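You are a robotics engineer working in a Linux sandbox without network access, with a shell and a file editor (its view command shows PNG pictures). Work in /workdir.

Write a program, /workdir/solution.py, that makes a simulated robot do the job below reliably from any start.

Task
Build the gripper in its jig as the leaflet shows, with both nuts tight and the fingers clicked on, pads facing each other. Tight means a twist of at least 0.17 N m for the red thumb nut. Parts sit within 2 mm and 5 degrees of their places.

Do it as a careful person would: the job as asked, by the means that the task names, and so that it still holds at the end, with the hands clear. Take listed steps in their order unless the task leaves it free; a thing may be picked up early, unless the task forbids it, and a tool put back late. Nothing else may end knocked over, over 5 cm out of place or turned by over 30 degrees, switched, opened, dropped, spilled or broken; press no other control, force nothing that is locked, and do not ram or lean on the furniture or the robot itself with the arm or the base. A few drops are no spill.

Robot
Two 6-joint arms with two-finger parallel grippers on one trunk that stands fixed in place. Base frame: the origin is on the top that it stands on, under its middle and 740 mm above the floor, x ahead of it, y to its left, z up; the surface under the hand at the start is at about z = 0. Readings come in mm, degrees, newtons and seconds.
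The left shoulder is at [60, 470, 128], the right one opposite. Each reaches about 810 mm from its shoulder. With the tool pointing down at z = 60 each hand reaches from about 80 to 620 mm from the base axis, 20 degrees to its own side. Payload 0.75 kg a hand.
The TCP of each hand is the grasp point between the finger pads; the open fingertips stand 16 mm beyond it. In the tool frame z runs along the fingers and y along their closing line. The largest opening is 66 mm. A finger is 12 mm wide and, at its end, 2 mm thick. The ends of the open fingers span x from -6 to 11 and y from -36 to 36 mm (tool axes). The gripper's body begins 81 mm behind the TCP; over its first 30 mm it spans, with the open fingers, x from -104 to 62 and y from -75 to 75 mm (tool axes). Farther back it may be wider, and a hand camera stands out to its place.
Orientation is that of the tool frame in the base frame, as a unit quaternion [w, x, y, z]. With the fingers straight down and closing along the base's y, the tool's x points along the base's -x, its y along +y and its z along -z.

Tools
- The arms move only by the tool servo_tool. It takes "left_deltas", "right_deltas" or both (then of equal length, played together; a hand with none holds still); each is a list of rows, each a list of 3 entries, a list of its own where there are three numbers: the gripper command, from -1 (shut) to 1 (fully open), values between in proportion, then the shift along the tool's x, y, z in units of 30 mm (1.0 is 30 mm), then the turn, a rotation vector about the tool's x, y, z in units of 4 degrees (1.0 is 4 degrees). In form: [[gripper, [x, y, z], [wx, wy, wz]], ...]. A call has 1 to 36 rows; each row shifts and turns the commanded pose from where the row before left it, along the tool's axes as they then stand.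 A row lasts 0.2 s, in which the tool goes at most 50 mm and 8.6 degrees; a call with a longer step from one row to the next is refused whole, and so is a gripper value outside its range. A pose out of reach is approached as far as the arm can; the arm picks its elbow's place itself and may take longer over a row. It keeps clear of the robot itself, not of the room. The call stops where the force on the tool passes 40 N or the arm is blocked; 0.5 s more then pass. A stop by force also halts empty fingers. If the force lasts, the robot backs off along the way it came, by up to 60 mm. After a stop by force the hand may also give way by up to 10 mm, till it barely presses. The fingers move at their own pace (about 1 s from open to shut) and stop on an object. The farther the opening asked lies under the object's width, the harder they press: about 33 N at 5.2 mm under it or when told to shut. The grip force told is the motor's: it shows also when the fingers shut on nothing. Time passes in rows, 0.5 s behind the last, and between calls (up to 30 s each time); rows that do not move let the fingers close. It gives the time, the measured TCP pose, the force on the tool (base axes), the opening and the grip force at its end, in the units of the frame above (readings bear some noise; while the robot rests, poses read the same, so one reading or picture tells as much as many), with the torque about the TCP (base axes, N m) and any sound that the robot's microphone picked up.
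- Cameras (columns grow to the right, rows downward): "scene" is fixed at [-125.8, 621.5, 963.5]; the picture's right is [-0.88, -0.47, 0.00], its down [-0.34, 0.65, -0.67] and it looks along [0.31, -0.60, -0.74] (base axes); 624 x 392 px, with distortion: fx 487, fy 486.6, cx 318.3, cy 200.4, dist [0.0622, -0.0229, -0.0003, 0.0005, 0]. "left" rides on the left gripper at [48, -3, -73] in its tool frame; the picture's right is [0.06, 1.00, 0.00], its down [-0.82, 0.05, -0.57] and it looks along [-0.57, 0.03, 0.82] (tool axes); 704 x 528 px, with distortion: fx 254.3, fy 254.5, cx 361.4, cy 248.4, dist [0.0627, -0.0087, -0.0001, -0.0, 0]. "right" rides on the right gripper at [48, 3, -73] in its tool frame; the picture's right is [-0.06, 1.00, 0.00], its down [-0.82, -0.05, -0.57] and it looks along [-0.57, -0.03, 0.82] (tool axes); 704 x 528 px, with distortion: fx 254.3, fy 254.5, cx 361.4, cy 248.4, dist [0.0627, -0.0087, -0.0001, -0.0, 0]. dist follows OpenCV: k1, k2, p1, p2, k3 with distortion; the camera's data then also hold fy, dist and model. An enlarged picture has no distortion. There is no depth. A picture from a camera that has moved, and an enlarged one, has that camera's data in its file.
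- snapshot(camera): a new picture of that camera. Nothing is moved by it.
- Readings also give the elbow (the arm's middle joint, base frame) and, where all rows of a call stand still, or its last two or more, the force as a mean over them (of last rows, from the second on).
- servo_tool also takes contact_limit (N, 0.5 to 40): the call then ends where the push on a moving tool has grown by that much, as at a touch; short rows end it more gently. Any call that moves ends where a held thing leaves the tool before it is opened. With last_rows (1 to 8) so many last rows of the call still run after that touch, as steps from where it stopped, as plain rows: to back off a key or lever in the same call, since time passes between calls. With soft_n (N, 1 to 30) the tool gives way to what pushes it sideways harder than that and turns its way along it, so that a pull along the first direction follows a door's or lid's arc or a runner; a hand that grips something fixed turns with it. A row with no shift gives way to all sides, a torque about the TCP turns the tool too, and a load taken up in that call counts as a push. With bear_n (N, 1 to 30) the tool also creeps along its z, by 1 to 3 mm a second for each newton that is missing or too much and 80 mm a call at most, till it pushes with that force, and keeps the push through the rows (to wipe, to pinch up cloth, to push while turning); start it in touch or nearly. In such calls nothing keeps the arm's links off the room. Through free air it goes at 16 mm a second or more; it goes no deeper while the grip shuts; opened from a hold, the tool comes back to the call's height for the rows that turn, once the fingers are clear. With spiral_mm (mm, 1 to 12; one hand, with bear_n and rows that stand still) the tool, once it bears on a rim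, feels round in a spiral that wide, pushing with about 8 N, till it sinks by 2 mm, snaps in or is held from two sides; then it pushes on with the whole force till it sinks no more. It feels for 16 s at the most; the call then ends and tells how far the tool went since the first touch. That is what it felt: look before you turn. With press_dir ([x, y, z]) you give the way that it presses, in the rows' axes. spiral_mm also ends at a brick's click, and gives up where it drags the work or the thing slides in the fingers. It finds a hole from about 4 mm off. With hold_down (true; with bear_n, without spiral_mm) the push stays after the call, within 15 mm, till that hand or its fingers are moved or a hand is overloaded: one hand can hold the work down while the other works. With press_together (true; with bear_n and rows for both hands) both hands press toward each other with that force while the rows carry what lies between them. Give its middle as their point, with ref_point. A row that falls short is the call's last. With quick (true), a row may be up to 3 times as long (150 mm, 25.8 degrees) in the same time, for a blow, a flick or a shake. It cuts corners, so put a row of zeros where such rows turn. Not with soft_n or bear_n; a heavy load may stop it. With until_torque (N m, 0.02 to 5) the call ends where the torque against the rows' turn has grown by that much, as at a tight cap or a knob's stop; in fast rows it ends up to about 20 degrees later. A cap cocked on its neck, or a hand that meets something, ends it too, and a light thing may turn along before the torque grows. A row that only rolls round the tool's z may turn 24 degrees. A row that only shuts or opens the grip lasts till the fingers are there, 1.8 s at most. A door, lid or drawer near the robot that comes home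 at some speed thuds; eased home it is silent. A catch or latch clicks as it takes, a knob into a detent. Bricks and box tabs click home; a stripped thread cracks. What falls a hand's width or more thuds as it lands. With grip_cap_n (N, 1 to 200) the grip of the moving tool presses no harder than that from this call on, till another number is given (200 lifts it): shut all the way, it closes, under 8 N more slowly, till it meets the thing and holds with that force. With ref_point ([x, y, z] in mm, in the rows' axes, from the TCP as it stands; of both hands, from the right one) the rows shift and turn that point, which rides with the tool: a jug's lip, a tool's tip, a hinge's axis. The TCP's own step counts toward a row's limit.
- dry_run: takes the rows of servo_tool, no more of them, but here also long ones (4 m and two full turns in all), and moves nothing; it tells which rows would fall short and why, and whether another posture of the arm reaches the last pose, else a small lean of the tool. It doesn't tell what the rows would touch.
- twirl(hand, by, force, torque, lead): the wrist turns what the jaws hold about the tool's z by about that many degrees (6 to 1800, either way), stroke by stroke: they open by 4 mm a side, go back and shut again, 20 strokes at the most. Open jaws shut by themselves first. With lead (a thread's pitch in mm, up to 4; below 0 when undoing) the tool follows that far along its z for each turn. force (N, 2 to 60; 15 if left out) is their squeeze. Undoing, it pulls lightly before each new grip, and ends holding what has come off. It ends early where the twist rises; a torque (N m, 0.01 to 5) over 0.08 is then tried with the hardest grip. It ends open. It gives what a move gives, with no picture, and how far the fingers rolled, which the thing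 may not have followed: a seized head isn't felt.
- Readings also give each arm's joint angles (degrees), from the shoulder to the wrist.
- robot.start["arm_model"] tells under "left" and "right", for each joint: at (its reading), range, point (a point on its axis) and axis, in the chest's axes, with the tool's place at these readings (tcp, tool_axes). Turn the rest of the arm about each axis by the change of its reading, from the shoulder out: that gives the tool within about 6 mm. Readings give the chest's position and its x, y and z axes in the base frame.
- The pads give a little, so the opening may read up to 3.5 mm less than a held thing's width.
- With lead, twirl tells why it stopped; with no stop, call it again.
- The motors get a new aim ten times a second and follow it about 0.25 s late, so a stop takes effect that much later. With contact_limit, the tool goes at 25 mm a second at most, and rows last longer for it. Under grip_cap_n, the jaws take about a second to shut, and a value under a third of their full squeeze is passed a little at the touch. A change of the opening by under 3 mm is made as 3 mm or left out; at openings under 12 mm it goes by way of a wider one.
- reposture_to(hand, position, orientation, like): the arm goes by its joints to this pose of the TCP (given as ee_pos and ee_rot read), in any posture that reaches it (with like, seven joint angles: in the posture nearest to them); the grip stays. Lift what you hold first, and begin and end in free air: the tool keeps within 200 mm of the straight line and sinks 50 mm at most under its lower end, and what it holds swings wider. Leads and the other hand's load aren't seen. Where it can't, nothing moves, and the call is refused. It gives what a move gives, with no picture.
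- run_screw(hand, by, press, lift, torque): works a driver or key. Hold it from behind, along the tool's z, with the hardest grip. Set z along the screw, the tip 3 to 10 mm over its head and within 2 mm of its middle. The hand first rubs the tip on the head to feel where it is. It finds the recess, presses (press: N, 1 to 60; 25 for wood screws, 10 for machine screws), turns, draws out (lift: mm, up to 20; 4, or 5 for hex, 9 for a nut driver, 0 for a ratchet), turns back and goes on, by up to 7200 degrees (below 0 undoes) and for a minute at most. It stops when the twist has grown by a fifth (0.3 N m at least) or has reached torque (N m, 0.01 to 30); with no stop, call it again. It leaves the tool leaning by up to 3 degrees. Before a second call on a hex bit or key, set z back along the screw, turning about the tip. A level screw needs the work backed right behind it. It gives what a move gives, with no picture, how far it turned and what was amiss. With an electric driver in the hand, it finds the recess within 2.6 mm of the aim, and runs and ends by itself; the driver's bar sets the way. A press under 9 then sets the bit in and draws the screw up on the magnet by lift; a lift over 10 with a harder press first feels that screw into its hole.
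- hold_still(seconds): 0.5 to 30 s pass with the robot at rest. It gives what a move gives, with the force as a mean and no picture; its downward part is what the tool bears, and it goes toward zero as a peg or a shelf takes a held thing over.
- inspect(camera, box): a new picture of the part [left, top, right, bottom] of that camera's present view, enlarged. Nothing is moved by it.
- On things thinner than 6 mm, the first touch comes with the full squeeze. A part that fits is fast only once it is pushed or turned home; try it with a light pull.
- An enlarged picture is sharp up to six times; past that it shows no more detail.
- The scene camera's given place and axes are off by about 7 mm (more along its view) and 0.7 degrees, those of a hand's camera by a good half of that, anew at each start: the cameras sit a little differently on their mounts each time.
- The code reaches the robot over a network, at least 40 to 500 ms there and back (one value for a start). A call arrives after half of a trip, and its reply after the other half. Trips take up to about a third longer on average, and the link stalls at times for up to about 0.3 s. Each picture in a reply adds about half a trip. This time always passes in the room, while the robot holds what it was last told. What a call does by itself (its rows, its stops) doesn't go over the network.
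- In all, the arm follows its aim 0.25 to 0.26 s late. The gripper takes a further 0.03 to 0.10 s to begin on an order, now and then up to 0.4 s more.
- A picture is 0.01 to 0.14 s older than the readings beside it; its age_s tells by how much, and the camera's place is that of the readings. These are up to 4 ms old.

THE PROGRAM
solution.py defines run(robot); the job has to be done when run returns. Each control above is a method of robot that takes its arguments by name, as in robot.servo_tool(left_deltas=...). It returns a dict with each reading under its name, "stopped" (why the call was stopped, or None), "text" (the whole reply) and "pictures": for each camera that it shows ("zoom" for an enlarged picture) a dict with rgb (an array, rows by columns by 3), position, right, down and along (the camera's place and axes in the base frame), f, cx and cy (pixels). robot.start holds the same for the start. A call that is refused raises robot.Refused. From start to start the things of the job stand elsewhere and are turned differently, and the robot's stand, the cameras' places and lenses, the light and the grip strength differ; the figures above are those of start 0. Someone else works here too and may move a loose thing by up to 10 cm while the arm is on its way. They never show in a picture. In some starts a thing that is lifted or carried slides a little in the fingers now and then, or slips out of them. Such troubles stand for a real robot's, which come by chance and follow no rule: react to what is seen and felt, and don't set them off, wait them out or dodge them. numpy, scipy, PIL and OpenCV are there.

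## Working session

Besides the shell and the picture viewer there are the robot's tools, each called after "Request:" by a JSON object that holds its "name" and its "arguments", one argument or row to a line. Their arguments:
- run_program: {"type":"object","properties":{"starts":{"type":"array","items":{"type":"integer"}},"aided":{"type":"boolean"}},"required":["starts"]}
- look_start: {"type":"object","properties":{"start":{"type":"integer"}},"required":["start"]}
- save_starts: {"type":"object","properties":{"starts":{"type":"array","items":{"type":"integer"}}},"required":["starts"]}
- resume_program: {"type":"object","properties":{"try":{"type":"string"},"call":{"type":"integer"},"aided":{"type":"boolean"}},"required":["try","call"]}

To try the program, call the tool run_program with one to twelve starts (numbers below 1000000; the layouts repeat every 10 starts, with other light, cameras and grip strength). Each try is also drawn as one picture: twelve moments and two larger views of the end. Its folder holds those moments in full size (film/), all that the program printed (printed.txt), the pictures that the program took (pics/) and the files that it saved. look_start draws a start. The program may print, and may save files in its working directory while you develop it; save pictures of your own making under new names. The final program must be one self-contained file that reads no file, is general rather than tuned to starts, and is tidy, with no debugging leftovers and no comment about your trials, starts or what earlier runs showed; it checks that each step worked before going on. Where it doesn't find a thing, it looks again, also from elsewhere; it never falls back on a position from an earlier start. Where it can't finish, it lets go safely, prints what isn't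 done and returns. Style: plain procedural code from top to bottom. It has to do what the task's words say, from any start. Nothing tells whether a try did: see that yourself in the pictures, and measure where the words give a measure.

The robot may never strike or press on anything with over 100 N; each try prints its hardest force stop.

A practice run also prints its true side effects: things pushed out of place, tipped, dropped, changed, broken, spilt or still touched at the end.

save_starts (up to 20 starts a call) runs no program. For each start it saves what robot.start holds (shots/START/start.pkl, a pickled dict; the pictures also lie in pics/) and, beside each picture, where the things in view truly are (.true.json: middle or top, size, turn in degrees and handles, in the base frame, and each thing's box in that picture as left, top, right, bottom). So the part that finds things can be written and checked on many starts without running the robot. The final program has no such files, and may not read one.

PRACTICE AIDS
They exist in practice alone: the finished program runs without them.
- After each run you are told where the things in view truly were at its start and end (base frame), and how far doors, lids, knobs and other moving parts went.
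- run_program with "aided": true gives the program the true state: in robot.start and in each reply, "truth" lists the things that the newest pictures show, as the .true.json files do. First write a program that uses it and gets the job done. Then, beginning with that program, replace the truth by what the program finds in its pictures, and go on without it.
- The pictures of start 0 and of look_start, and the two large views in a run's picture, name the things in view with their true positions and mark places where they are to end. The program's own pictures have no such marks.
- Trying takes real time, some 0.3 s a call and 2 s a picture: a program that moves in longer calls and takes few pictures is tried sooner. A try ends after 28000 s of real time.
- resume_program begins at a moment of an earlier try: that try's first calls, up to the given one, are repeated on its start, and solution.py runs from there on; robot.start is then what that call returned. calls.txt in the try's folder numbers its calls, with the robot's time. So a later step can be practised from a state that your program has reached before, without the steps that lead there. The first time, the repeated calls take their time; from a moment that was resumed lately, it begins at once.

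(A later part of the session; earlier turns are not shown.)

```bash
cd /workdir/dev; cat src/a_frames.py src/b_shapes.py src/c_vision.py src/d_arm.py
```

```text
"""Builds the small gripper in its jig.

The hand cameras first calibrate both arms on the jig and survey the bench. Each part is then
found, gripped, measured in the hand, lined up over its place, lowered and checked.
Lengths are in mm and angles in degrees; poses are 4 x 4 matrices.
"""
import contextlib
import functools
import itertools
import re

import cv2
import numpy as np
from numpy.linalg import inv, norm
from scipy.optimize import least_squares
from scipy.spatial import ConvexHull
from scipy.spatial.transform import Rotation


class Trouble(Exception):
    """A step did not work out."""


# ---------------------------------------------------------------- poses

def frame(p=(0, 0, 0), R=np.eye(3)):
    T = np.zeros(np.broadcast_shapes(np.shape(p)[:-1], np.shape(R)[:-2]) + (4, 4))
    T[..., :3, :3], T[..., :3, 3], T[..., 3, 3] = R, p, 1
    return T


def shift(x, y, z):
    return frame((x, y, z))


def spin(axis, degrees):
    i, j = {'x': (1, 2), 'y': (2, 0), 'z': (0, 1)}[axis]
    c, s = np.cos(np.radians(degrees)), np.sin(np.radians(degrees))
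    T = np.zeros(np.shape(c) + (4, 4)) + np.eye(4)
    T[..., i, i], T[..., j, j], T[..., j, i], T[..., i, j] = c, c, s, -s
    return T


def twist(v):
    """The pose given by a shift and a rotation vector."""
    v = np.array(v, float)
    return frame(v[..., :3], Rotation.from_rotvec(v[..., 3:], degrees=True).as_matrix())


def untwist(T):
    return np.concatenate([T[..., :3, 3], Rotation.from_matrix(T[..., :3, :3]).as_rotvec(degrees=True)], -1)


def carry(T, points):
    return np.asarray(points, float) @ T[..., :3, :3].swapaxes(-1, -2) + T[..., None, :3, 3]


def place_of(T):
    return T[..., :3, 3]


def gap_between(A, B):
    """The shift and turn from A to B, along the outer frame's axes."""
    return untwist(frame(place_of(B) - place_of(A), B[..., :3, :3] @ A[..., :3, :3].swapaxes(-1, -2)))


def nudged(T, step):
    """T shifted and turned about its own origin, along the outer frame's axes."""
    return frame(place_of(T) + place_of(step), step[..., :3, :3] @ T[:3, :3])


def lean_of(T):
    return np.degrees(np.arccos(T[..., 2, 2].clip(-1, 1)))


def raised(T, height):
    return frame(np.multiply.outer(height, (0, 0, 1))) @ T


SAME = np.eye(4)
DOWN = spin('y', 180)
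BOTH = (1, -1)


# ---------------------------------------------------------------- shapes

PITCH = 6.283  # of the racks' teeth


def box(x0, x1, y0, y1, z0, z1):
    return np.array(list(itertools.product((x0, x1), (y0, y1), (z0, z1))), float)


def disc(x, y, r, z, n=20):
    a = np.arange(n) * 2 * np.pi / n
    return np.c_[x + r * np.cos(a), y + r * np.sin(a), np.full(n, z)]


def turned(x, y, *profile):
    return np.vstack([disc(x, y, r, z) for r, z in profile])


def square(half, z):
    return np.array([(-half, -half, z), (half, -half, z), (half, half, z), (-half, half, z)])


def rounded(half, r, z0, z1):
    arc = disc(half - r, half - r, r, 0, 16)[:5]
    return np.vstack([arc * [sx, sy, 0] + [0, 0, z] for sx in BOTH for sy in BOTH for z in (z0, z1)])


def mirrored(points, axis):
    flip = np.where(np.arange(3) == axis, -1, 1)
    return np.vstack([points, np.multiply(points, flip)]).astype(float)


def depth_in(m, points):
    """How far points lie outside a model (below zero: inside)."""
    return np.maximum.reduceat(points @ m['planes'][:, :3].T + m['planes'][:, 3], m['first'], axis=-1).min(-1)


def model(solids, rims=(), step=1.5):
    """Convex solids and the rims of holes, as face planes and as samples along the edges."""
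    planes, rows = [], []

    def sample(a, b, n1, n2, rim):
        length = norm(b - a)
        n = max(1, int(length / step))
        rows.extend((*(a + t * (b - a)), *((b - a) / length), *n1, *n2, length / n, rim)
                    for t in (np.arange(n) + .5) / n)

    for points in solids:
        hull = ConvexHull(points)
        planes.append(np.unique(hull.equations.round(4) + 0.0, axis=0))
        normals = hull.equations[:, :3]
        for (i, k), j in np.ndenumerate(hull.neighbors):
            if j > i and normals[i] @ normals[j] < .9999:
                sample(*points[np.delete(hull.simplices[i], k)], normals[i], normals[j], 0)
    for points, side in rims:
        for a, b in zip(points, np.roll(points, 1, 0)):
            sample(a, b, (0, 0, side), (0, 0, side), 1)
    corners = np.vstack(solids)
    m = dict(solids=solids, rims=rims, planes=np.vstack(planes), first=np.cumsum([0] + [len(p) for p in planes[:-1]]),
             corners=corners, low=corners.min(0), high=corners.max(0))
    P, D, n1, n2, length, rim = np.split(np.array(rows), [3, 6, 9, 12, 13], axis=1)
    rim, smooth = rim[:, 0] > 0, (n1 * n2).sum(1) > .85
    a, b, c = (depth_in(m, P + .1 * d) < 0 for d in (n1 - n2, n2 - n1, n1 + n2))
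    keep = rim | ~c & (smooth | ~(a | b))
    m.update(P=P[keep], D=D[keep], n1=n1[keep], n2=n2[keep], length=length[keep, 0], crease=(rim | ~smooth)[keep])
    return m


def joined(members):
    """One model made of several, each at its own pose."""
    return model([carry(T, solid) for m, T in members for solid in m['solids']],
                 [(carry(T, points), side) for m, T in members for points, side in m['rims']], 2)


def skin(solids, step):
    """Points spread over the faces of convex solids."""
    points = []
    for solid in solids:
        for a, b, c in solid[ConvexHull(solid).simplices]:
            n = int(max(norm(a - b), norm(b - c), norm(c - a)) / step) + 1
            points += [(a * i + b * j + c * (n - i - j)) / n for i in range(n + 1) for j in range(n + 1 - i)]
    points = np.vstack(list(solids) + [points])
    spread = points[np.unique(np.round(points / step), axis=0, return_index=True)[1]]
    return np.unique(np.vstack([spread] + [s for s in solids if len(s) < 20]), axis=0)


def jig_shape():
    solids = [box(-92, 92, -42, 42, 0, 9)]
    for s in BOTH:
        solids.append(box(s * 65.5, s * 73.1, -25.5, 25.5, 8, 14.6))
        for u in BOTH:
            solids += [box(s * 45, s * 73.1, u * 24.5, u * 32.1, 8, 14.6), turned(s * 83, u * 32, (5, 8), (5, 14.2))]
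    return model(solids, step=2.5)


def plate_shape():
    studs = [turned(s * 53, 0, (2.9, 11), (2.9, 71), (2, 72)) for s in BOTH]
    return model([box(-65, 65, -24, 24, 0, 12.5)] + studs, [(square(17.8, 12.5), 1)])


def motor_shape():
    return model([rounded(17.5, 2.8, 0, 7), rounded(16.9, 2.8, 6, 27), rounded(17.5, 2.8, 26, 33),
                  turned(0, 0, (3, 32), (3, 54.1), (2.1, 55))])


def body_shape():
    walls = [box(-65, 65, s * 20.4, s * 24, 33, 44.5) for s in BOTH]
    islands = [box(s * 16, s * 65, -10, 10, 33, 44.5) for s in BOTH]
    holes = [(disc(s * 53, 0, 3.3, 44.5), 1) for s in BOTH] + [(disc(0, 0, 5, 34), 1)]
    return model([box(-65, 65, -24, 24, 0, 34)] + walls + islands, holes)


def pinion_shape():
    flank = [(r, half, z) for r, half in ((9.1, 1.6), (12.1, 1.3), (13.6, .6)) for z in (0, 8.4)]
    tooth = mirrored(flank + [(9.1, 1.1, 10), (13.05, .7, 10)], 1)
    teeth = [carry(spin('z', 30 * k), tooth) for k in range(12)]
    return model([turned(0, 0, (10, 0), (10, 10)), turned(0, 0, (6.7, 9), (6.7, 19.8))] + teeth,
                 [(disc(0, 0, 3.3, 19.8), 1)], step=1)


def rack_shape():
    tooth = mirrored([(2.6, -.4, 0), (.6, -4.7, 0), (2.6, -.4, 8.4), (.6, -4.7, 8.4), (1.5, -.4, 9.9),
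                      (.4, -4, 9.9)], 0)
    teeth = [tooth + [(k - 3.5) * PITCH, 0, 0] for k in range(8)]
    bar = [box(-25.8, 27, -.7, 5, 0, 9.9), box(13, 27, -2, 5, 9.89, 20.5), box(15, 25, -1, 4, 19, 32)]
    return dict(model(bar + teeth, step=1), lookalikes=[shift(s * PITCH, 0, 0) for s in BOTH])


def cover_shape():
    rails = [box(-65, 65, s * 20.5, s * 24, 0, 7.5) for s in BOTH]
    ends = [box(s * 41, s * 65, -24, 24, 0, 7.5) for s in BOTH]
    holes = [(disc(x, 0, r, z), side) for x, r in ((-53, 3.3), (0, 7.5), (53, 3.3)) for z, side in ((7.5, 1), (0, -1))]
    return model([box(-65, 65, -12.5, 12.5, 0, 7.5)] + rails + ends, holes)


def nut_shape():
    return model([turned(0, 0, (6.5, 0), (6.5, 7)), turned(0, 0, (11.05, 6), (11.05, 13), (10.45, 14))],
                 [(disc(0, 0, 3.3, 14), 1), (disc(0, 0, 3.3, 0), -1)], step=1)


def finger_shape():
    blade = mirrored([(-6.7, 9, 15), (9, 9, 15), (-1.4, 9, 58), (-6.7, 9, 58)], 1)
    socket = np.array([(-5.2, 13.65, 0), (5.2, 13.65, 0), (5.2, 19.4, 0), (-5.2, 19.4, 0)])
    return model([box(-9, 9, -9, 23.5, 0, 16), blade, box(-9.7, -5.7, -8, 8, 33, 57)], [(socket, -1)], step=1)


SHAPES = dict(jig=jig_shape(), plate=plate_shape(), motor=motor_shape(), body=body_shape(), pinion=pinion_shape(),
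              rack=rack_shape(), cover=cover_shape(), nut=nut_shape(), finger=finger_shape())
SHAPES['assembly'] = model([box(-70, 70, -29, 29, 0, 95)], step=50)
SKINS = {kind: skin(m['solids'], 7) for kind, m in SHAPES.items()}

TIP, PAD = 16, 3.5  # where the fingertips end along the tool's z, and their middle along its x
JAW = [np.array([(8.5, 0, TIP), (-1.5, 0, TIP), (8.5, 1.7, TIP), (-1.5, 1.7, TIP), (18, 6, -36), (18.5, 24, -36),
                 (-27, 8, -55), (-27, 26, -55), (16.5, 8.5, -62), (16.5, 26, -62), (-24, 9, -62), (-24, 26, -62)]),
       np.array([(x, y, z) for x, z in ((16, -37), (22, -43), (22, -50), (19, -64), (10, -64)) for y in (8., 27.)]),
       box(-22, 20, 8, 30, -82, -62)]
JAWS = {s: model([solid * [1, s, 1] for solid in JAW], step=50) for s in BOTH}
JAW_POINTS = np.vstack([skin(JAW[:1], 5), skin(JAW[1:], 10)])
PALM_POINTS = skin([box(-20, 20, -69, 69, -105, -81), box(-25, 25, -28, 28, -215, -105), box(20, 62, -10, 10, -90, -70),
                    box(-104, -55, -22, 22, -130, -86), box(-55, -20, -14, 14, -135, -105)], 14)
PADDING = np.r_[np.tile(np.where(JAW_POINTS[:, 2] < -30, 2, 0), 2), np.full(len(PALM_POINTS), 6)]
MAST_FOOT = 45
MAST = model([turned(0, 0, (50.5, 0), (50.5, MAST_FOOT)), box(-31, 31, -31, 31, 40, 62),
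              turned(0, 0, (30, 60), (30, 90)), box(-24, 22, -25, 25, 88, 115),
              np.vstack([disc(-5, 0, 18, 100), disc(-140, 0, 18, 600)])], step=50)
ARM_FOOT = model([turned(0, 0, (102, 0), (102, 25)), turned(0, 0, (68, 20), (68, 150))], step=50)
FIXED = [(MAST, SAME)] + [(ARM_FOOT, shift(60, 470 * s, 0)) for s in BOTH]


# ---------------------------------------------------------------- fitting models to pictures

def pixel(view, points):
    """Where points given in the camera's frame lie in the picture."""
    return points[..., :2] / points[..., 2:] * view['f'] + view['centre']


def hidden(points, m, T, grow):
    """Which points (camera frame) lie behind the model that stands at T (camera frame)."""
    back, planes = inv(T), m['planes']
    here = carry(back, points) @ planes[:, :3].T + planes[:, 3] - grow
    eye = planes[:, :3] @ place_of(back) + planes[:, 3] - grow
    with np.errstate(all='ignore'):
        t = here / (here - eye)
    enter = np.maximum.reduceat(np.where(here > 0, np.where(eye > 0, 2, t), 0), m['first'], axis=1)
    leave = np.minimum.reduceat(np.where((here <= 0) & (eye > 0), t, 1), m['first'], axis=1)
    return (enter < leave).any(1)


def in_sight(view, points, others):
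    """Which points (camera frame) are inside the picture and behind none of the others."""
    u = pixel(view, points)
    seen = (points[:, 2] > 5) & (u > 3).all(1) & (u < view['size'] - 4).all(1)
    back = inv(view['T'])
    for m, T, grow in others:
        if seen.any():
            seen[seen] = ~hidden(points[seen], m, back @ T, grow)
    return seen


def outline(view, m, T, others):
    """The edge samples that show with the model at T."""
    local = inv(view['T']) @ T
    ray = place_of(inv(local)) - m['P']
    front1, front2 = (ray * m['n1']).sum(1) > 0, (ray * m['n2']).sum(1) > 0
    i = np.flatnonzero((front1 != front2) | m['crease'] & front1)
    return i[in_sight(view, carry(local, m['P'][i]), [(m, T, -.06), *others])]


def nearest_edges(view, points, directions, reach):
    """For each sample: the nearest strong edge across it, its normal, its weight and the pixels per mm."""
    u = pixel(view, points)
    along = pixel(view, points + .1 * directions) - u
    scale = norm(along, axis=1) + 1e-9
    along /= scale[:, None]
    normal = np.c_[-along[:, 1], along[:, 0]]
    steps = np.arange(-np.ceil(reach) - 2, np.ceil(reach) + 3)
    profile = 0
    for k in (-1.5, 0, 1.5):
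        at = (u[:, None] + normal[:, None] * steps[:, None] + k * along[:, None]).astype(np.float32)
        profile = profile + cv2.remap(view['image'], at, None, cv2.INTER_LINEAR, borderMode=cv2.BORDER_REPLICATE) / 3
    slope = norm(profile[:, 2:] - profile[:, :-2], axis=2) / 2
    a, b, c = slope[:, :-2], slope[:, 1:-1], slope[:, 2:]
    peak = (b > a) & (b >= c)
    offset = steps[2:-2] + np.where(peak, .5 * (a - c) / np.minimum(a - 2 * b + c, -1e-9), 0)
    contrast = np.where(peak, b / (profile[:, 2:-2].mean(2) + 25), 0)
    contrast[contrast < .008] = 0
    best = np.arange(len(u)), (contrast / (contrast + .04) * np.exp(-.5 * (offset / reach / .6) ** 2)).argmax(1)
    return u + normal * offset[best][:, None], normal, contrast[best] / (contrast[best] + .03), scale * 10


def fit(view, m, T, others, doubt, reaches, prior=None, axes=SAME):
    """Pulls a model onto the picture's edges. doubt is how far off the prior pose may be, along and about the
    axes. Gives the pose, the share of its edges that were found, and how firmly they hold it."""
    prior = T if prior is None else prior
    give = np.kron(np.eye(2), axes[:3, :3]) / doubt
    back, stiffness = inv(view['T']), give @ give.T
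    grain = max(1, view['f'] / norm(carry(back @ T, m['P']), axis=1).mean() / 3)  # the models are good to 1/3 mm
    for n, reach in enumerate(np.multiply(reaches, grain)):
        if n % 2 == 0:
            i = outline(view, m, T, others)
            if len(i) < 12:
                return T, 0, np.zeros((6, 6))
        local = back @ T
        found, normal, weight, scale = nearest_edges(view, carry(local, m['P'][i]), m['D'][i] @ local[:3, :3].T, reach)
        share, spread = np.minimum(m['length'][i] * scale / 5, 1), reach / 4
        for _ in range(4):
            P = carry(back @ T, m['P'][i])
            miss = ((found - pixel(view, P)) * normal).sum(1)
            G = np.c_[normal, -(normal * P[:, :2]).sum(1) / P[:, 2]] * view['f'] / P[:, 2:] @ back[:3, :3]
            J = np.c_[G, np.radians(np.cross(m['P'][i] @ T[:3, :3].T, G))]
            W = weight * share / (1 + (miss / spread) ** 2) ** 2 / spread ** 2 / 4
            firm = J.T @ (J * W[:, None])
            step = twist(np.linalg.solve(firm + stiffness, J.T @ (W * miss) + stiffness @ gap_between(T, prior)))
            T = nudged(T, step)
    return T, (share * np.minimum(weight / .4, 1) * np.exp(-.5 * (miss / grain) ** 2)).sum() / share.sum(), firm


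def fit_well(view, m, T, others, doubt, prior=None, axes=SAME, tries=6, good=.85, reaches=(12, 8, 5, 3, 2)):
    """The best of several fits begun around T, and at the poses that look nearly the same."""
    prior = T if prior is None else prior
    scatter = np.random.default_rng(0)
    best = fit(view, m, T, others, doubt, reaches, prior, axes)
    for _ in range(tries):
        if best[1] >= good:
            break
        step = twist(np.kron(np.eye(2), axes[:3, :3]) @ (scatter.normal(size=6) * np.minimum(doubt, 2)))
        best = best_of([best, fit(view, m, nudged(best[0], step), others, doubt, reaches, prior, axes)])
    rivals = m.get('lookalikes', []) if best[1] < .9 else []
    return best_of([best] + [fit(view, m, best[0] @ step, others, doubt, reaches, prior @ step, axes) for step in rivals])


def best_of(fits):
    return max(fits, key=lambda result: result[1])


def edge_maps(view, scale):
    """Edge strength in eight directions, in the picture shrunk by scale."""
    if scale not in view['edges']:
        image = np.log(cv2.resize(view['image'], None, fx=scale, fy=scale, interpolation=cv2.INTER_AREA) + 25)
        gx, gy = cv2.Sobel(image, -1, 1, 0) / 8, cv2.Sobel(image, -1, 0, 1) / 8
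        maps = np.array([norm(gx * float(np.cos(a)) + gy * float(np.sin(a)), axis=2) for a in np.arange(8) * np.pi / 8])
        maps = np.maximum(maps - .8 * np.roll(maps, 4, 0), 0)
        maps /= maps + .03
        view['edges'][scale] = np.array([cv2.GaussianBlur(g, (0, 0), .8) - .7 * cv2.blur(g, (11, 11)) for g in maps])
    return view['edges'][scale]


def grid(span, step, axes=np.eye(3)[:2]):
    ticks = np.arange(-round(span / step), round(span / step) + 1) * step
    return np.stack(np.meshgrid(*[ticks] * len(axes)), -1).reshape(-1, len(axes)) @ axes


def search(view, m, poses, offsets, step, others):
    """Tries each pose at each offset; gives the score and the best place of each pose, the best first."""
    back, results = inv(view['T']), []
    scale = 2 ** min(0, round(2 * np.log2(1.5 * max((back @ poses[0])[2, 3], 20) / step / view['f'])) / 2)
    maps = np.pad(edge_maps(view, scale), ((0, 0), (1, 1), (1, 1)))
    moves = (back[:3, :3] @ offsets.T)[..., None].astype(np.float32)
    f, centre = view['f'] * scale, ((view['centre'] + .5) * scale + 1).tolist()
    for T in poses:
        i = outline(view, m, T, others)
        if len(i) < 12:
            continue
        P = carry(back @ T, m['P'][i])
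        along = pixel(view, P + .1 * m['D'][i] @ (back @ T)[:3, :3].T) - pixel(view, P)
        lengths = np.cumsum(norm(along, axis=1) * m['length'][i])
        j = np.searchsorted(lengths, (np.arange(150) + .5) / 150 * lengths[-1])
        way = np.round(np.arctan2(along[j, 1], along[j, 0]) / np.pi * 8 + 4).astype(np.int32) % 8
        x, y, z = P[j].T.astype(np.float32)[:, None] + moves
        column = (x * f / z + centre[0]).clip(0, maps.shape[2] - 1).astype(np.int32)
        row = (y * f / z + centre[1]).clip(0, maps.shape[1] - 1).astype(np.int32)
        scores = maps.take((way * maps.shape[1] + row) * maps.shape[2] + column, mode='clip').mean(1)
        results.append((scores.max(), frame(offsets[scores.argmax()]) @ T))
    return sorted(results, key=lambda result: -result[0])


def yawed(T, degrees):
    """T turned about the upright through its origin."""
    return frame(place_of(T), (spin('z', degrees) @ T)[..., :3, :3])


# ---------------------------------------------------------------- the arms

SIDES = {'left': 1, 'right': -1}
JOINT_AXES = 'zyyzyz'
JOINT_RANGE = np.array([(-150, 150), (-80, 76), (27, 160), (-115, 115), (14, 121), (-169, 169)])
FRICTION = np.array([.16, .95, .42, .13, .18, .22])  # how far each joint trails its aim
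SCATTER = np.array([.08, .12, .18, .11, .14, .1])  # and by how much it misses a step
STIFFNESS = np.array([5, 9, 4.5, .9, .9, .18])  # N m for a degree
# What is calibrated for each arm: joint offsets, joint sag, the camera's mount, the arm's foot.
FLAW_SIZE = np.array([1.2, .7, .7, 2, 1.5, 1.5] + [.001, .08, .08, .08, .08, .001] + [3, 3, 5.5, .4, .4, .4] + [.7] * 3)

robot = None
arms = {}
world = {}


def new_arm(hand):
    points = np.array(robot.start['arm_model'][hand]['point'])
    shoulder, elbow, wrist = points[[1, 3, 5]]
    tcp = np.array(robot.start['arm_model'][hand]['tcp'])
    picture = robot.start['pictures'][hand]
    arm = dict(hand=hand, side=SIDES[hand], shoulder=shoulder + [0, 0, robot.start['chest position'][2]],
               links=(0, 0, norm(elbow - shoulder), norm(wrist - elbow), 0, norm(tcp - wrist)),
               lens={key: picture[key] for key in ('f', 'cx', 'cy', 'dist')},
               size=np.array(picture['rgb'].shape[1::-1]),
               flaws=np.zeros(len(FLAW_SIZE)), skew=np.zeros(3), fix=SAME, grip=1, held=None, busy=False)
    take_readings(arm, robot.start)
    arm['mount'] = inv(arm['reading']) @ camera_frame(picture)
    arm['aim'] = arm['q']
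    return arm


def camera_frame(picture):
    axes = np.c_[picture['right'], picture['down'], picture['along']]
    return frame(picture['position'], Rotation.from_matrix(axes).as_matrix())


def take_readings(arm, reply):
    hand = arm['hand']
    turn = Rotation.from_quat(np.roll(reply[hand + '_ee_rot'], -1))
    arm['reading'] = frame(reply[hand + '_ee_pos'], turn.as_matrix())
    arm['q'] = solve(arm, frame(arm['skew']) @ arm['reading'])
    arm['gap'] = reply[hand + '_finger_gap']


def chain(arm, q):
    """The frames of the six joints; the last is the tool's."""
    frames = [frame(arm['shoulder'])]
    for j, (axis, length) in enumerate(zip(JOINT_AXES, arm['links'])):
        frames.append(frames[-1] @ shift(0, 0, length) @ spin(axis, q[..., j]))
    return frames[1:]


def solve(arm, T):
    """The joint angles for a tool pose, elbow up."""
    _, _, upper, fore, _, tool = arm['links']
    x, y, z = np.moveaxis(place_of(T) - tool * T[..., :3, 2] - arm['shoulder'], -1, 0)
    elbow = np.arccos(np.clip((x * x + y * y + z * z - upper ** 2 - fore ** 2) / (2 * upper * fore), -1, 1))
    waist = np.arctan2(y, x)
    shoulder = np.arctan2(np.hypot(x, y), z) - np.arctan2(fore * np.sin(elbow), upper + fore * np.cos(elbow))
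    R = spin('y', -np.degrees(shoulder + elbow)) @ spin('z', -np.degrees(waist)) @ T
    return np.degrees(np.stack([waist, shoulder, elbow, np.arctan2(R[..., 1, 2], R[..., 0, 2]),
                                np.arccos(np.clip(R[..., 2, 2], -1, 1)), np.arctan2(R[..., 2, 1], -R[..., 2, 0])], -1))


def jacobian(arm, q, point):
    """How a point riding on the tool (tool frame) shifts and turns for a degree of each joint."""
    frames = chain(arm, q)
    axes = np.stack([T[..., :3, 'xyz'.index(axis)] for T, axis in zip(frames, JOINT_AXES)], -2)
    levers = carry(frames[-1], [point]) - np.stack([place_of(T) for T in frames], -2)
    return np.concatenate([np.radians(np.cross(axes, levers)), axes], -1).swapaxes(-1, -2)


def bend(arm, q):
    """By how much the joints truly stand off their readings."""
    return arm['flaws'][:6] - arm['flaws'][6:12] * np.degrees(jacobian(arm, q, (-10, 0, -120))[..., 2, :]) / 100


def tool_at(arm, q=None):
    """The true pose of the tool at these joint readings."""
    q = arm['q'] if q is None else q
    return arm['fix'] @ frame(arm['flaws'][18:]) @ chain(arm, q + bend(arm, q))[-1]


def camera_mount(arm):
    return arm['mount'] @ twist(arm['flaws'][12:18])


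def joints_for(arm, T):
    """The joint readings at which the tool truly has this pose."""
    q = solve(arm, frame(-arm['flaws'][18:]) @ inv(arm['fix']) @ T)
    return q - bend(arm, q)


def in_reach(arm, T):
    q = joints_for(arm, T)
    return ((q > JOINT_RANGE[:, 0]) & (q < JOINT_RANGE[:, 1])).all(-1)
```

```bash
cd /workdir/dev; cat src/e_look.py src/f_find.py src/g_move.py
```

```text
# ---------------------------------------------------------------- looking

def aim_view(view):
    """Gives a view its true camera pose and the place of the hand's own fingers."""
    arm = arms[view['hand']]
    view['tool'] = tool_at(arm, view['q'])
    view['T'] = view['tool'] @ camera_mount(arm)
    view['above'] = {}
    view['fixed'] = [(JAWS[s], view['tool'] @ shift(0, s * view['gap'] / 2, 0), 2.) for s in BOTH] + [(MAST, SAME, 4.)]
    return view


def make_view(arm, picture):
    camera = camera_frame(picture)
    return aim_view(dict(hand=arm['hand'], camera=camera, reading=arm['reading'], gap=arm['gap'], edges={},
                         q=solve(arm, camera @ inv(arm['mount'])), f=picture['f'],
                         centre=np.array([picture['cx'], picture['cy']]), size=np.array(picture['rgb'].shape[1::-1]),
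                         image=cv2.GaussianBlur(picture['rgb'].astype(np.float32), (0, 0), .8)))


def look(arm, points=None, margin=8):
    """A picture from the hand, enlarged on the given points."""
    lens, size = arm['lens'], arm['size']
    centre, half = size / 2, size / 2
    if points is not None:
        P = carry(inv(tool_at(arm) @ camera_mount(arm)), points)
        ahead = np.maximum(P[:, 2:], 20)
        rays = np.vstack([(P[:, :2] + s * margin) / ahead for s in BOTH]).clip(-1.5, 1.5)
        u = rays * (1 + lens['dist'][0] * (rays ** 2).sum(1, keepdims=True)) * lens['f'] + [lens['cx'], lens['cy']]
        low, high = u.min(0).clip(0, size), u.max(0).clip(0, size)
        half = size / 2 * np.clip(((high - low) / size).max(), max(lens['f'] / ahead.mean() / 7, 1 / 6), 1)
        centre = ((low + high) / 2).clip(half, size - half)
    reply = robot.inspect(camera=arm['hand'], box=[int(round(v)) for v in (*(centre - half), *(centre + half))])
    listen(reply)
    view = make_view(arm, reply['pictures']['zoom'])
    arm['q'] = view['q']
    follow_hand(arm)
    return view


def match_readings(arm, views):
    """Finds the camera's given mount, and the small offset between its given place and the pose readings."""
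    tools, cameras = (np.array([view[key] for view in views]) for key in ('reading', 'camera'))
    A = np.vstack([np.c_[T[:3, :3], np.eye(3)] for T in tools] + [np.c_[np.zeros((3, 3)), np.diag([.2, .2, 2])]])
    answer = np.linalg.lstsq(A, np.r_[(place_of(cameras) - place_of(tools)).ravel(), 0, 0, 0], rcond=None)[0]
    turn = Rotation.from_matrix((inv(tools) @ cameras)[:, :3, :3]).mean().as_matrix()
    arm['mount'], arm['skew'] = frame(answer[:3], turn), answer[3:]
    for view in views:
        view['q'] = solve(arm, view['camera'] @ inv(arm['mount']))


def note_jig(view, T, firm):
    """Keeps a measured pose of the jig, with its weights, for the calibration."""
    spread = inv(firm + 1e-3 * np.eye(6)) * 4 + np.diag([.15, .15, .15, .05, .05, .04]) ** 2
    view['jig'] = inv(view['T']) @ T
    view['weights'] = np.linalg.cholesky(inv(spread)).T


def calibrate(views):
    """Finds the flaws of both arms, and the jig's place, that best explain all sightings of the jig."""
    n = len(FLAW_SIZE)
    sets = [(arm, [view for view in views if view['hand'] == hand and 'jig' in view]) for hand, arm in arms.items()]
    data = [[np.array([view[key] for view in seen]) for key in ('q', 'jig', 'weights')] for _, seen in sets]

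    def misses(x):
        world['jig'] = shift(x[0], x[1], 0) @ spin('z', x[2])
        out = []
        for (arm, seen), (q, jig, weights), flaws in zip(sets, data, x[3:].reshape(2, n)):
            arm['flaws'] = flaws * FLAW_SIZE
            if seen:
                gaps = gap_between(world['jig'], tool_at(arm, q) @ camera_mount(arm) @ jig)
                miss = (weights @ gaps[..., None])[..., 0]
                out.append((miss / (1 + (miss ** 2).sum(1, keepdims=True) / 25) ** .3).ravel())
        return np.concatenate(out + [x[3:]])

    start = np.concatenate([untwist(world['jig'])[[0, 1, 5]]] + [arm['flaws'] / FLAW_SIZE for arm in arms.values()])
    misses(least_squares(misses, start, method='lm', ftol=1e-4, max_nfev=1500).x)
    for view in views:
        aim_view(view)


# ---------------------------------------------------------------- finding the parts

# For each kind: how many there are, its colours, after what turn it is the same again, and how it lies at first.
KINDS = dict(jig=(1, ('dark',), 180, SAME), body=(1, ('light',), 180, SAME), plate=(1, ('light',), 180, SAME),
             cover=(1, ('dark',), 180, SAME), finger=(2, ('orange', 'dark'), 360, spin('y', 103.4)),
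             motor=(1, ('light', 'dark'), 90, SAME), pinion=(1, ('brass',), 30, SAME), nut=(2, ('red',), 18, SAME),
             rack=(2, ('light', 'dark'), 360, SAME))
ON_BENCH = (20, 20, .8, .4, .4, 20)
CELL = 4
BENCH = np.stack(np.meshgrid(np.arange(-300, 600, CELL), np.arange(-600, 600, CELL), [0.], indexing='ij'), -1)[:, :, 0]

parts = []


def resting(kind, turn):
    """The part turned so and set on the bench, its middle over the origin."""
    corners = carry(turn, SHAPES[kind]['corners'])
    low, high = corners.min(0), corners.max(0)
    return shift(*-(low + high)[:2] / 2, -low[2]) @ turn


def middle(part):
    m = SHAPES[part['kind']]
    return carry(part['T'], [(m['low'] + m['high']) / 2])[0]


def loose_parts():
    return [part for part in parts if not (part['fitted'] or part.get('started'))]


def around(view, *left_out):
    """All that may hide something in this view."""
    return view['fixed'] + [(SHAPES[part['kind']], part['T'], .3) for part in parts
                            if not any(part is other for other in left_out)]


def from_above(view, layer, height):
    """A layer of the picture, laid out on the bench's grid at this height."""
    if height not in view['above']:
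        P = carry(inv(view['T']), BENCH + [0, 0, height])
        near = (P[..., 2:] > 20) & (norm(P, axis=-1, keepdims=True) < 520)
        view['above'][height] = np.where(near, pixel(view, P), -9).astype(np.float32)
    return cv2.remap(layer.astype(np.float32), view['above'][height], None, cv2.INTER_LINEAR)


def silhouette(view, things, rim=5):
    mask = np.zeros(view['size'][::-1], np.uint8)
    for m, T, _ in things:
        for solid in m['solids']:
            P = carry(inv(view['T']) @ T, solid)
            if P[:, 2].max() > 3:
                P[:, 2] = np.maximum(P[:, 2], 3)
                cv2.fillConvexPoly(mask, cv2.convexHull(pixel(view, P).clip(-2e4, 2e4).astype(np.int32)), 1)
    return cv2.dilate(mask, np.ones((rim, rim))) > 0


def colours(view):
    """Sorts the pixels by how they differ from the blue bench top."""
    if 'colours' not in view:
        red, green, blue = np.log(np.moveaxis(view['image'], 2, 0) + 5)
        tones = np.array([blue - red, green - (red + blue) / 2, (red + green + blue) / 3])
        sample = tones[:, ~silhouette(view, view['fixed']) & (tones[2] > np.percentile(tones[2], 75) - .7)]
        sample = sample[:, sample[0] >= np.percentile(sample[0], 88) - .1]
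        cold, hue, bright = tones - np.median(sample, 1)[:, None, None]
        warm = cold < -.5
        dark = ~warm & ((bright < -.7) | (bright < -.35) & (cold < -.11))
        red, brass = warm & (hue < .2 * cold), warm & (hue > -.035 * cold)
        view['colours'] = dict(red=red, brass=brass, orange=warm & ~red & ~brass, dark=dark,
                               light=~warm & ~dark & (cold < -.11), bench=~dark & (cold >= -.11))
    return view['colours']


def likely_places(view, kind, rest):
    """Where a patch of the part's colour and size lies, with bench top around it."""
    _, names, period, _ = KINDS[kind]
    corners = carry(rest, SHAPES[kind]['corners'])
    half, height = corners.max(0)[:2], 8 if kind == 'plate' else min(round(corners[:, 2].max() / 8) * 4, 24)
    if 'off bench' not in view['above']:
        view['above']['off bench'] = off_bench(view)
    known, layers = silhouette(view, around(view)) | view['above']['off bench'], colours(view)
    own, first, bench = (from_above(view, layer, height) for layer in (
        np.any([layers[name] for name in names], 0) & ~known, layers[names[0]] & ~known, layers['bench'] | known))
    if first.sum() < 3:
        return []
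    first = cv2.blur(first, (int(half.max() / CELL) | 1,) * 2) > .1
    patch = grid(norm(half) + 20, CELL)
    side = int(round(len(patch) ** .5))
    yaws = np.arange(0, 180, 15) if np.ptp(half) > 2 else np.arange(0, period, 30)
    scores = []
    for yaw in yaws:
        out = (np.abs(carry(spin('z', -yaw), patch)[:, :2]) - half).max(1).reshape(side, side).T
        inside, outside = (cv2.filter2D(layer, -1, (mask / mask.sum()).astype(np.float32))
                           for layer, mask in ((own, out < 0), (bench, (out > 4) & (out < 20))))
        scores.append(inside * outside * first)
    best, which = np.max(scores, 0), np.argmax(scores, 0)
    places = []
    while best.max() > .2 and len(places) < 4:
        cell = np.unravel_index(best.argmax(), best.shape)
        places.append((best.max(), view, frame(BENCH[cell]) @ spin('z', yaws[which[cell]])))
        best[norm(BENCH - BENCH[cell], axis=2) < half.max() + 10] = 0
    return places


def likeness(view, kind, T, others):
    """How well the colours in and around the part's outline suit it, and how much of it shows."""
    layers, known = colours(view), silhouette(view, others) | view['above'].get('off bench', False)
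    inside, wider = (silhouette(view, [(SHAPES[kind], T, 0)], rim) & ~known for rim in (1, 21))
    ring = wider & ~silhouette(view, [(SHAPES[kind], T, 0)], 9)
    whole = dict(view, centre=view['centre'] + 5e3, size=view['size'] + 1e4)
    shown = len(outline(view, SHAPES[kind], T, others)) / max(1, len(outline(whole, SHAPES[kind], T, [])))
    filled = (inside & ~layers['bench']).sum() / max(inside.sum(), 1)
    clear = (ring & layers['bench']).sum() / max(ring.sum(), 1)
    return min(1, shown + .2) * min(1, filled + .3) * min(1, clear + .25)


def match(view, kind, spot, rest, doubt=ON_BENCH, tries=0):
    """Fits the part near a likely place."""
    m, others = SHAPES[kind], around(view)
    period = KINDS[kind][2] if rest[2, 2] ** 2 > .99 else 360
    large = np.ptp(carry(rest, m['corners'])[:, 0]) > 100
    turns = np.arange(-16, 17, 8) if large and period == 180 else np.arange(0, period, 6 if large else 10)
    poses = [T for _, T in search(view, m, spot @ spin('z', turns) @ rest, grid(30 if large else 16, 2), 2, others)]
    turned_round = [T for T in poses if (T[:2, :3] * poses[0][:2, :3]).sum() < 0]
    fits = [fit_well(view, m, T, others, doubt, tries=tries, reaches=(8, 5, 3, 2))
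            for T in poses[:1] + turned_round[:1]]
    return [dict(kind=kind, T=T, score=quality * likeness(view, kind, T, others), view=view, fitted=False)
            for T, quality, _ in fits]


def evidence(part):
    """How much of its picture a match explains; of two that fit as well, the one with more edges is right."""
    return (part['score'] - .5) * len(outline(part['view'], SHAPES[part['kind']], part['T'], around(part['view'])))


def likeliest_rest(part, rests):
    """The match, or one with another side up where that explains more."""
    spot = frame((*middle(part)[:2], 0)) @ spin('z', np.degrees(np.arctan2(part['T'][1, 0], part['T'][0, 0])))
    others = [other for rest in rests for other in match(part['view'], part['kind'], spot, rest, tries=2)]
    return max([part] + [other for other in others if not overlaps(other)], key=evidence)


def overlaps(part):
    m = SHAPES[part['kind']]
    return any((depth_in(SHAPES[other['kind']], carry(inv(other['T']) @ part['T'], m['P'][::5])) < 0).mean() > .05
               for other in parts)


def find(views, kind, rests, doubt=ON_BENCH):
    """Matches for a part of this kind that is not yet known, the best first."""
    places = [(*place, rest) for rest in rests for view in views for place in likely_places(view, kind, rest)]
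    found = []
    for n, (_, view, spot, rest) in enumerate(sorted(places, key=lambda place: -place[0])[:8 + 2 * len(rests)]):
        found += [part for part in match(view, kind, spot, rest, doubt) if part['score'] > .35 and not overlaps(part)]
        if any(part['score'] > .88 - .04 * n for part in found):
            break
    return sorted(found, key=lambda part: -part['score'])


def sunk(kind, T):
    """How deep a part at this pose would be in the bench or in something else."""
    points = carry(T, SKINS[kind])
    return -min(distances(points, obstacles()).min(), points[:, 2].min())


def own_colour(view, kind):
    others = view['fixed'][:2] + [(SHAPES[part['kind']], part['T'], 0) for part in loose_parts()]
    return np.any([colours(view)[name] for name in KINDS[kind][1]], 0) & ~silhouette(view, others)


def match_askew(view, kind, T):
    """Fits a part that may lean any way."""
    m, others = SHAPES[kind], around(view)
    T, quality, _ = fit_well(view, m, T, others, (8, 8, 8, 8, 8, 8), tries=2, reaches=(8, 5, 3, 2))
    inside = silhouette(view, [(m, T, 0)], 1) & ~silhouette(view, view['fixed'][:2])
    filled = (inside & own_colour(view, kind)).sum() / max(inside.sum(), 1)
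    possible = sunk(kind, T) < 3 + norm(m['high'] - m['low']) / 25
    return dict(kind=kind, T=T, score=quality * min(1, filled + .2) * possible, view=view, fitted=False, askew=True)


def find_askew(view, kind, spot, n=2000):
    """Matches for a part that lies on something else near this spot, the best first. Poses are drawn by chance
    and tried on the edges of the part's own colour, and the best of them are varied in ever finer steps."""
    m, rests, hand = SHAPES[kind], np.array(rests_of(kind)), view['fixed'][:2]
    dice = np.random.default_rng(int(view['T'][0, 3] ** 2))
    mask = cv2.blur(own_colour(view, kind).astype(np.float32), (3, 3))
    masked = dict(view, edges={}, image=view['image'] * mask[..., None])
    turns = twist(dice.normal(size=(n, 6)) * [0, 0, 0, 20, 20, 0]) @ spin('z', dice.uniform(0, 360, n))
    turns = turns @ rests[dice.integers(-len(rests) // 2, len(rests), n).clip(0)]
    top = max(carry(part['T'], SHAPES[part['kind']]['corners'])[:, 2].max() for part in parts if part['fitted'])
    poses = frame(spot) @ raised(turns, dice.uniform(0, top, n) - carry(turns, m['corners'])[..., 2].min(1))
    grain, starts, found = 4 if norm(m['high'] - m['low']) > 100 else 2.5, [], []
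    for _, T in search(masked, m, poses, grid(80, grain), grain, hand)[:400]:
        if len(starts) < 24 and sunk(kind, T) < 12:
            starts += [T] * all(norm(gap_between(T, other @ same_turns(kind)), axis=1).min() > 22 for other in starts)
    for T in starts:
        for step in (4, 3, 2, 1.4):
            steps = twist(np.r_[np.zeros((1, 6)), dice.normal(size=(16, 6))] * [0, 0, 2, 2.5, 2.5, 1.5] * step)
            results = search(masked, m, nudged(T, steps), grid(3 * step, step * grain / 4), step * grain / 4, hand)
            T = next((better for _, better in results if sunk(kind, better) < 3 * step), T)
        found.append(match_askew(view, kind, T))
    centre = frame((m['low'] + m['high']) / 2)
    rolls = centre @ spin('x', [90, 180, 270]) @ inv(centre)
    for part in sorted(found, key=evidence)[-3:]:
        found += [match_askew(view, kind, T) for T in part['T'] @ rolls]
    return sorted(found, key=evidence, reverse=True)


def map_bench(views):
    """Finds the bench top, and how high the large unknown things on it (the leaflet) can be."""
    seen = np.any([from_above(view, colours(view)['bench'] & ~silhouette(view, view['fixed']), 0) > .9
                   for view in views], 0)
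    _, labels, stats, _ = cv2.connectedComponentsWithStats(seen.astype(np.uint8))
    world['bare'] = labels == 1 + stats[1:, cv2.CC_STAT_AREA].argmax()
    hull = cv2.convexHull(cv2.findNonZero(world['bare'].astype(np.uint8)))
    top = cv2.fillConvexPoly(np.zeros(seen.shape, np.uint8), hull, 1) > 0
    unknown = (~seen & (distances(BENCH + [0, 0, 3], obstacles()) > 12)).astype(np.uint8)
    large = cv2.morphologyEx(unknown, cv2.MORPH_OPEN, cv2.getStructuringElement(cv2.MORPH_ELLIPSE, (25, 25)))
    world['off bench'] = (large > 0) | ~top
    leaflet = leaflet_side(top, cv2.dilate(large, np.ones((5, 5))))
    slope = 2 * CELL * cv2.distanceTransform(cv2.dilate(leaflet, np.ones((1, 71))), cv2.DIST_L2, 5)
    world['heights'] = np.minimum(slope, 280) * cv2.dilate(leaflet, np.ones((1, 13)))


def leaflet_side(top, large):
    """The large unknown patches that stand on the bench top, as against the floor around it."""
    inner = cv2.morphologyEx(top * large, cv2.MORPH_OPEN, np.ones((11, 11)))
    return cv2.dilate(inner, np.ones((21, 21))) * large


def off_bench(view):
    """The pixels that look past the free bench top."""
    rows, columns = np.indices(view['size'][::-1])
    sideways = (np.dstack([columns, rows]) - view['centre']) / view['f']
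    rays = np.dstack([sideways, np.ones(rows.shape)]) @ view['T'][:3, :3].T
    ground = place_of(view['T']) + rays * view['T'][2, 3] / np.maximum(-rays[..., 2:], 1e-3)
    cells = ((ground - BENCH[0, 0])[..., 1::-1] / CELL).astype(np.float32)
    return cv2.remap(world['off bench'].astype(np.uint8), cells, None, cv2.INTER_NEAREST, borderValue=1) > 0


# ---------------------------------------------------------------- moving

def read(reply):
    listen(reply)
    for arm in arms.values():
        take_readings(arm, reply)
        follow_hand(arm)
    return reply


def listen(reply):
    if 'snap' in str(reply.get('heard')):
        for arm in arms.values():
            if arm['held']:
                arm['held']['clicked'] = True


def follow_hand(arm):
    if arm['held']:
        arm['held']['T'] = tool_at(arm) @ arm['hold']


def rows_through(arm, aims):
    poses = chain(arm, np.vstack([arm['aim'], aims]))[-1]
    steps = untwist(inv(poses[:-1]) @ poses[1:])
    return [[arm['grip'], (step[:3] / 30).tolist(), (step[3:] / 4).tolist()] for step in steps]


def between(arm, a, b, length=40, turn=7.5):
    """Joint poses from a to b, in steps no longer than this."""
    poses = chain(arm, np.linspace(a, b, 7))[-1]
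    steps = gap_between(poses[:-1], poses[1:])
    n = int(6 * max(norm(steps[:, :3], axis=1).max() / length, norm(steps[:, 3:], axis=1).max() / turn)) + 1
    return np.linspace(a, b, n + 1)[1:]


def servo(arm, rows, **options):
    try:
        return read(robot.servo_tool(**{arm['hand'] + '_deltas': rows}, **options))
    except robot.Refused as refusal:
        raise Trouble(f'a move was refused: {refusal}') from refusal


def send(arm, aims, **options):
    """Takes the motors' aim through these joint poses."""
    aims = np.vstack([between(arm, a, b, 49, 8.4) for a, b in zip([arm['aim'], *aims], aims)])
    for first in range(0, len(aims), 36):
        reply = servo(arm, rows_through(arm, aims[first:first + 36]), **options)
        arm['aim'] = arm['q'] if reply['stopped'] else aims[first:first + 36][-1]
        if reply['stopped']:
            break
    return reply


def drive(arm, goals, pressing=False):
    """Takes the joints through the goals. The aim leads each joint by its friction, and what a joint
    then misses in free air shows where the aim really was."""
    start = expected = arm['q']
    aims, way = [arm['aim']], np.zeros(6)
    for goal in goals:
        moves = np.abs(goal - expected) > .012
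        way = np.where(moves, np.sign(goal - expected), way)
        expected = np.where(moves, goal, expected)
        aims.append(np.where(moves, goal + way * FRICTION, aims[-1]))
    reply = send(arm, aims[1:] + aims[-1:] * 2 + ([] if pressing else [expected]))
    if pressing:
        return reply
    if reply['stopped']:
        raise Trouble('the arm was stopped: ' + reply['stopped'])
    miss = arm['q'] - expected
    if norm(place_of(tool_at(arm)) - place_of(tool_at(arm, expected))) > 25 or 'out of reach' in reply['text']:
        send(arm, [arm['q']])
        raise Trouble('the arm fell short')
    arm['aim'] = arm['aim'] + miss * np.abs(way) * np.interp(np.abs(expected - start), (0, 3, 20), (.25, .45, .7))
    return reply


def line(arm, T, step=20):
    """Joint poses along a straight line of the tool."""
    here = tool_at(arm)
    move = gap_between(here, T)
    n = int(max(norm(move[:3]) / step, norm(move[3:]) / 4)) + 1
    steps = twist(np.outer(np.arange(1, n + 1) / n, move))
    return joints_for(arm, nudged(here, steps)).clip(*JOINT_RANGE.T)


def lift(arm, height, step=20):
    drive(arm, line(arm, raised(tool_at(arm), height), step))


def shoulder_step(arm, q, point, height):
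    """The turn of the shoulder alone that raises the point by this much."""
    return np.eye(6)[1] * height / jacobian(arm, q, point)[2, 1]


def settle(arm, T, point, above=0, within=.4):
    """Brings a point of the tool exactly to its place at T, or to where the shoulder alone can lower it there."""
    goal = joints_for(arm, T)
    goal = goal + shoulder_step(arm, goal, point, above)
    J = jacobian(arm, goal, point)
    sideways = J - np.outer(J[:, 1], J[2] / J[2, 1])
    sideways[2] = J[2]
    J = sideways / np.array([within, within, 1.4 * within + above / 2, 2 * within, 2 * within, within])[:, None]
    choices = np.array(list(itertools.product((0, 1), repeat=6)))  # which of the joints to move
    scatter = choices @ (.4 * (J * SCATTER) ** 2).sum(0) + .1 * choices.sum(1)
    for _ in range(7):
        miss = J @ (goal - arm['q'])
        steps = np.linalg.pinv(J * choices[:, None]) @ miss * choices
        best = (((miss - steps @ J.T) ** 2).sum(1) + scatter).argmin()
        if norm(miss) < 1.3 or best == 0:
            break
        drive(arm, [arm['q'] + steps[best]])


def set_jaws(arm, gap):
    grip = float(np.clip(gap / 33 - 1, -1, 1))
    if grip != arm['grip']:
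        arm['grip'] = grip
        servo(arm, [[grip, [0, 0, 0], [0, 0, 0]]])


def hand_points(gap):
    return np.vstack([(JAW_POINTS + [0, gap / 2, 0]) * [1, s, 1] for s in BOTH] + [PALM_POINTS])


def obstacles(*left_out):
    return [(SHAPES[part['kind']], part['T']) for part in parts if not any(part is other for other in left_out)] + FIXED


def distances(points, things):
    """How far each point lies from the nearest of these things; 99 where none is near."""
    flat = points.reshape(-1, 3)
    gaps = np.full(len(flat), 99.)
    for m, T in things:
        corners = carry(T, m['corners'])
        near = np.flatnonzero(flat[:, 2] < corners[:, 2].max() + 45)
        near = near[((flat[near] > corners.min(0) - 45) & (flat[near] < corners.max(0) + 45)).all(1)]
        gaps[near] = np.minimum(gaps[near], depth_in(m, carry(inv(T), flat[near])))
    return gaps.reshape(points.shape[:-1])


def over_bench(points):
    """How high points lie over the bench and the unknown things on it."""
    cell = np.round((points[..., :2] - BENCH[0, 0, :2]) / CELL).astype(int).clip(0, np.array(BENCH.shape[:2]) - 1)
    return points[..., 2] - world['heights'][cell[..., 0], cell[..., 1]]


def room_for(arm, q, gap, things):
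    """How far the hand and forearm keep from these things, and from the bench, at each joint pose."""
    frames = chain(arm, q)
    forearm = carry(frames[3], [(0, 0, -along) for along in range(0, 200, 25)])
    points = np.concatenate([carry(tool_at(arm, q), hand_points(gap)), forearm], -2)
    padding = np.r_[PADDING, [35] * 8]
    return (distances(points, things) - padding).min(-1), (over_bench(points) - padding).min(-1)


def robot_allows(arm, path):
    """Whether the robot would follow this path; three rows lead up to its start."""
    make_way(arm)
    picks = np.unique(np.linspace(0, len(path) - 1, 30).round().astype(int))
    aims = np.vstack([np.linspace(arm['aim'], path[0], 5)[1:-1], path[picks]])
    try:
        text = robot.dry_run(**{arm['hand'] + '_deltas': rows_through(arm, aims)})['text']
    except robot.Refused:
        return False
    short = re.search(r'would fall short: row [\d, ]*?(\d+) \(', text)
    return 'every row is in reach' in text or bool(short) and int(short[1]) <= 3


def clearance(arm, q):
    """How far the hand and what it holds keep from all else, at each joint pose."""
    things = obstacles(arm['held'])
    room = np.minimum(*room_for(arm, q, arm['gap'], things))
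    if arm['held']:
        points = carry(tool_at(arm, q) @ arm['hold'], SKINS[arm['held']['kind']])
        room = np.minimum(room, np.minimum(distances(points, things), over_bench(points)).min(-1))
    return room


def route_is_clear(arm, corners, margin):
    path = np.vstack([corners[:1]] + [between(arm, a, b, 12, 5) for a, b in zip(corners, corners[1:])])
    room, places = clearance(arm, path), place_of(tool_at(arm, path))
    from_ends = [room[end] + .15 * norm(places - places[end], axis=1) for end in (0, -1)]
    return (room > np.minimum(np.minimum(*from_ends) - 3, margin)).all() and robot_allows(arm, path)


def travel(arm, T):
    """Takes the hand to T through free air: directly, over the things, or drawn in toward the shoulder."""
    make_way(arm)
    arm['fix'] = SAME
    follow_hand(arm)

    def via(pose, height, radius):
        out = place_of(pose)[:2] - arm['shoulder'][:2]
        spot = arm['shoulder'][:2] + out * min(1, radius / norm(out))
        return joints_for(arm, frame([*spot, height], pose[:3, :3])).clip(*(JOINT_RANGE + [2, -2]).T)

    here, top = tool_at(arm), max(tool_at(arm)[2, 3], T[2, 3])
    routes = [[]] + [[via(here, top + up, 999), via(T, top + up, 999)] for up in (0, 40, 80, 130)]
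    routes += [[via(here, height, 999), via(here, height, near), via(T, height, near), via(T, height, 999)]
               for height in (top + 20, max(top + 60, 200)) for near in (400, 300, 220)]
    for margin, route in itertools.product((16, 7), routes):
        corners = [arm['q'], *route, joints_for(arm, T)]
        if route_is_clear(arm, corners, margin):
            arm['busy'] = True
            for corner in corners[1:]:
                if np.abs(corner - arm['q']).max() > 1 or corner is corners[-1]:
                    drive(arm, between(arm, arm['q'], corner))
            return
    raise Trouble('no clear way for the hand')


def make_way(arm):
    for other in arms.values():
        if other is not arm and other['busy']:
            park(other)


def park(arm):
    arm['busy'] = False
    travel(arm, shift(250, 390 * arm['side'], 240) @ spin('z', -25 * arm['side']) @ DOWN)
    arm['busy'] = False
```

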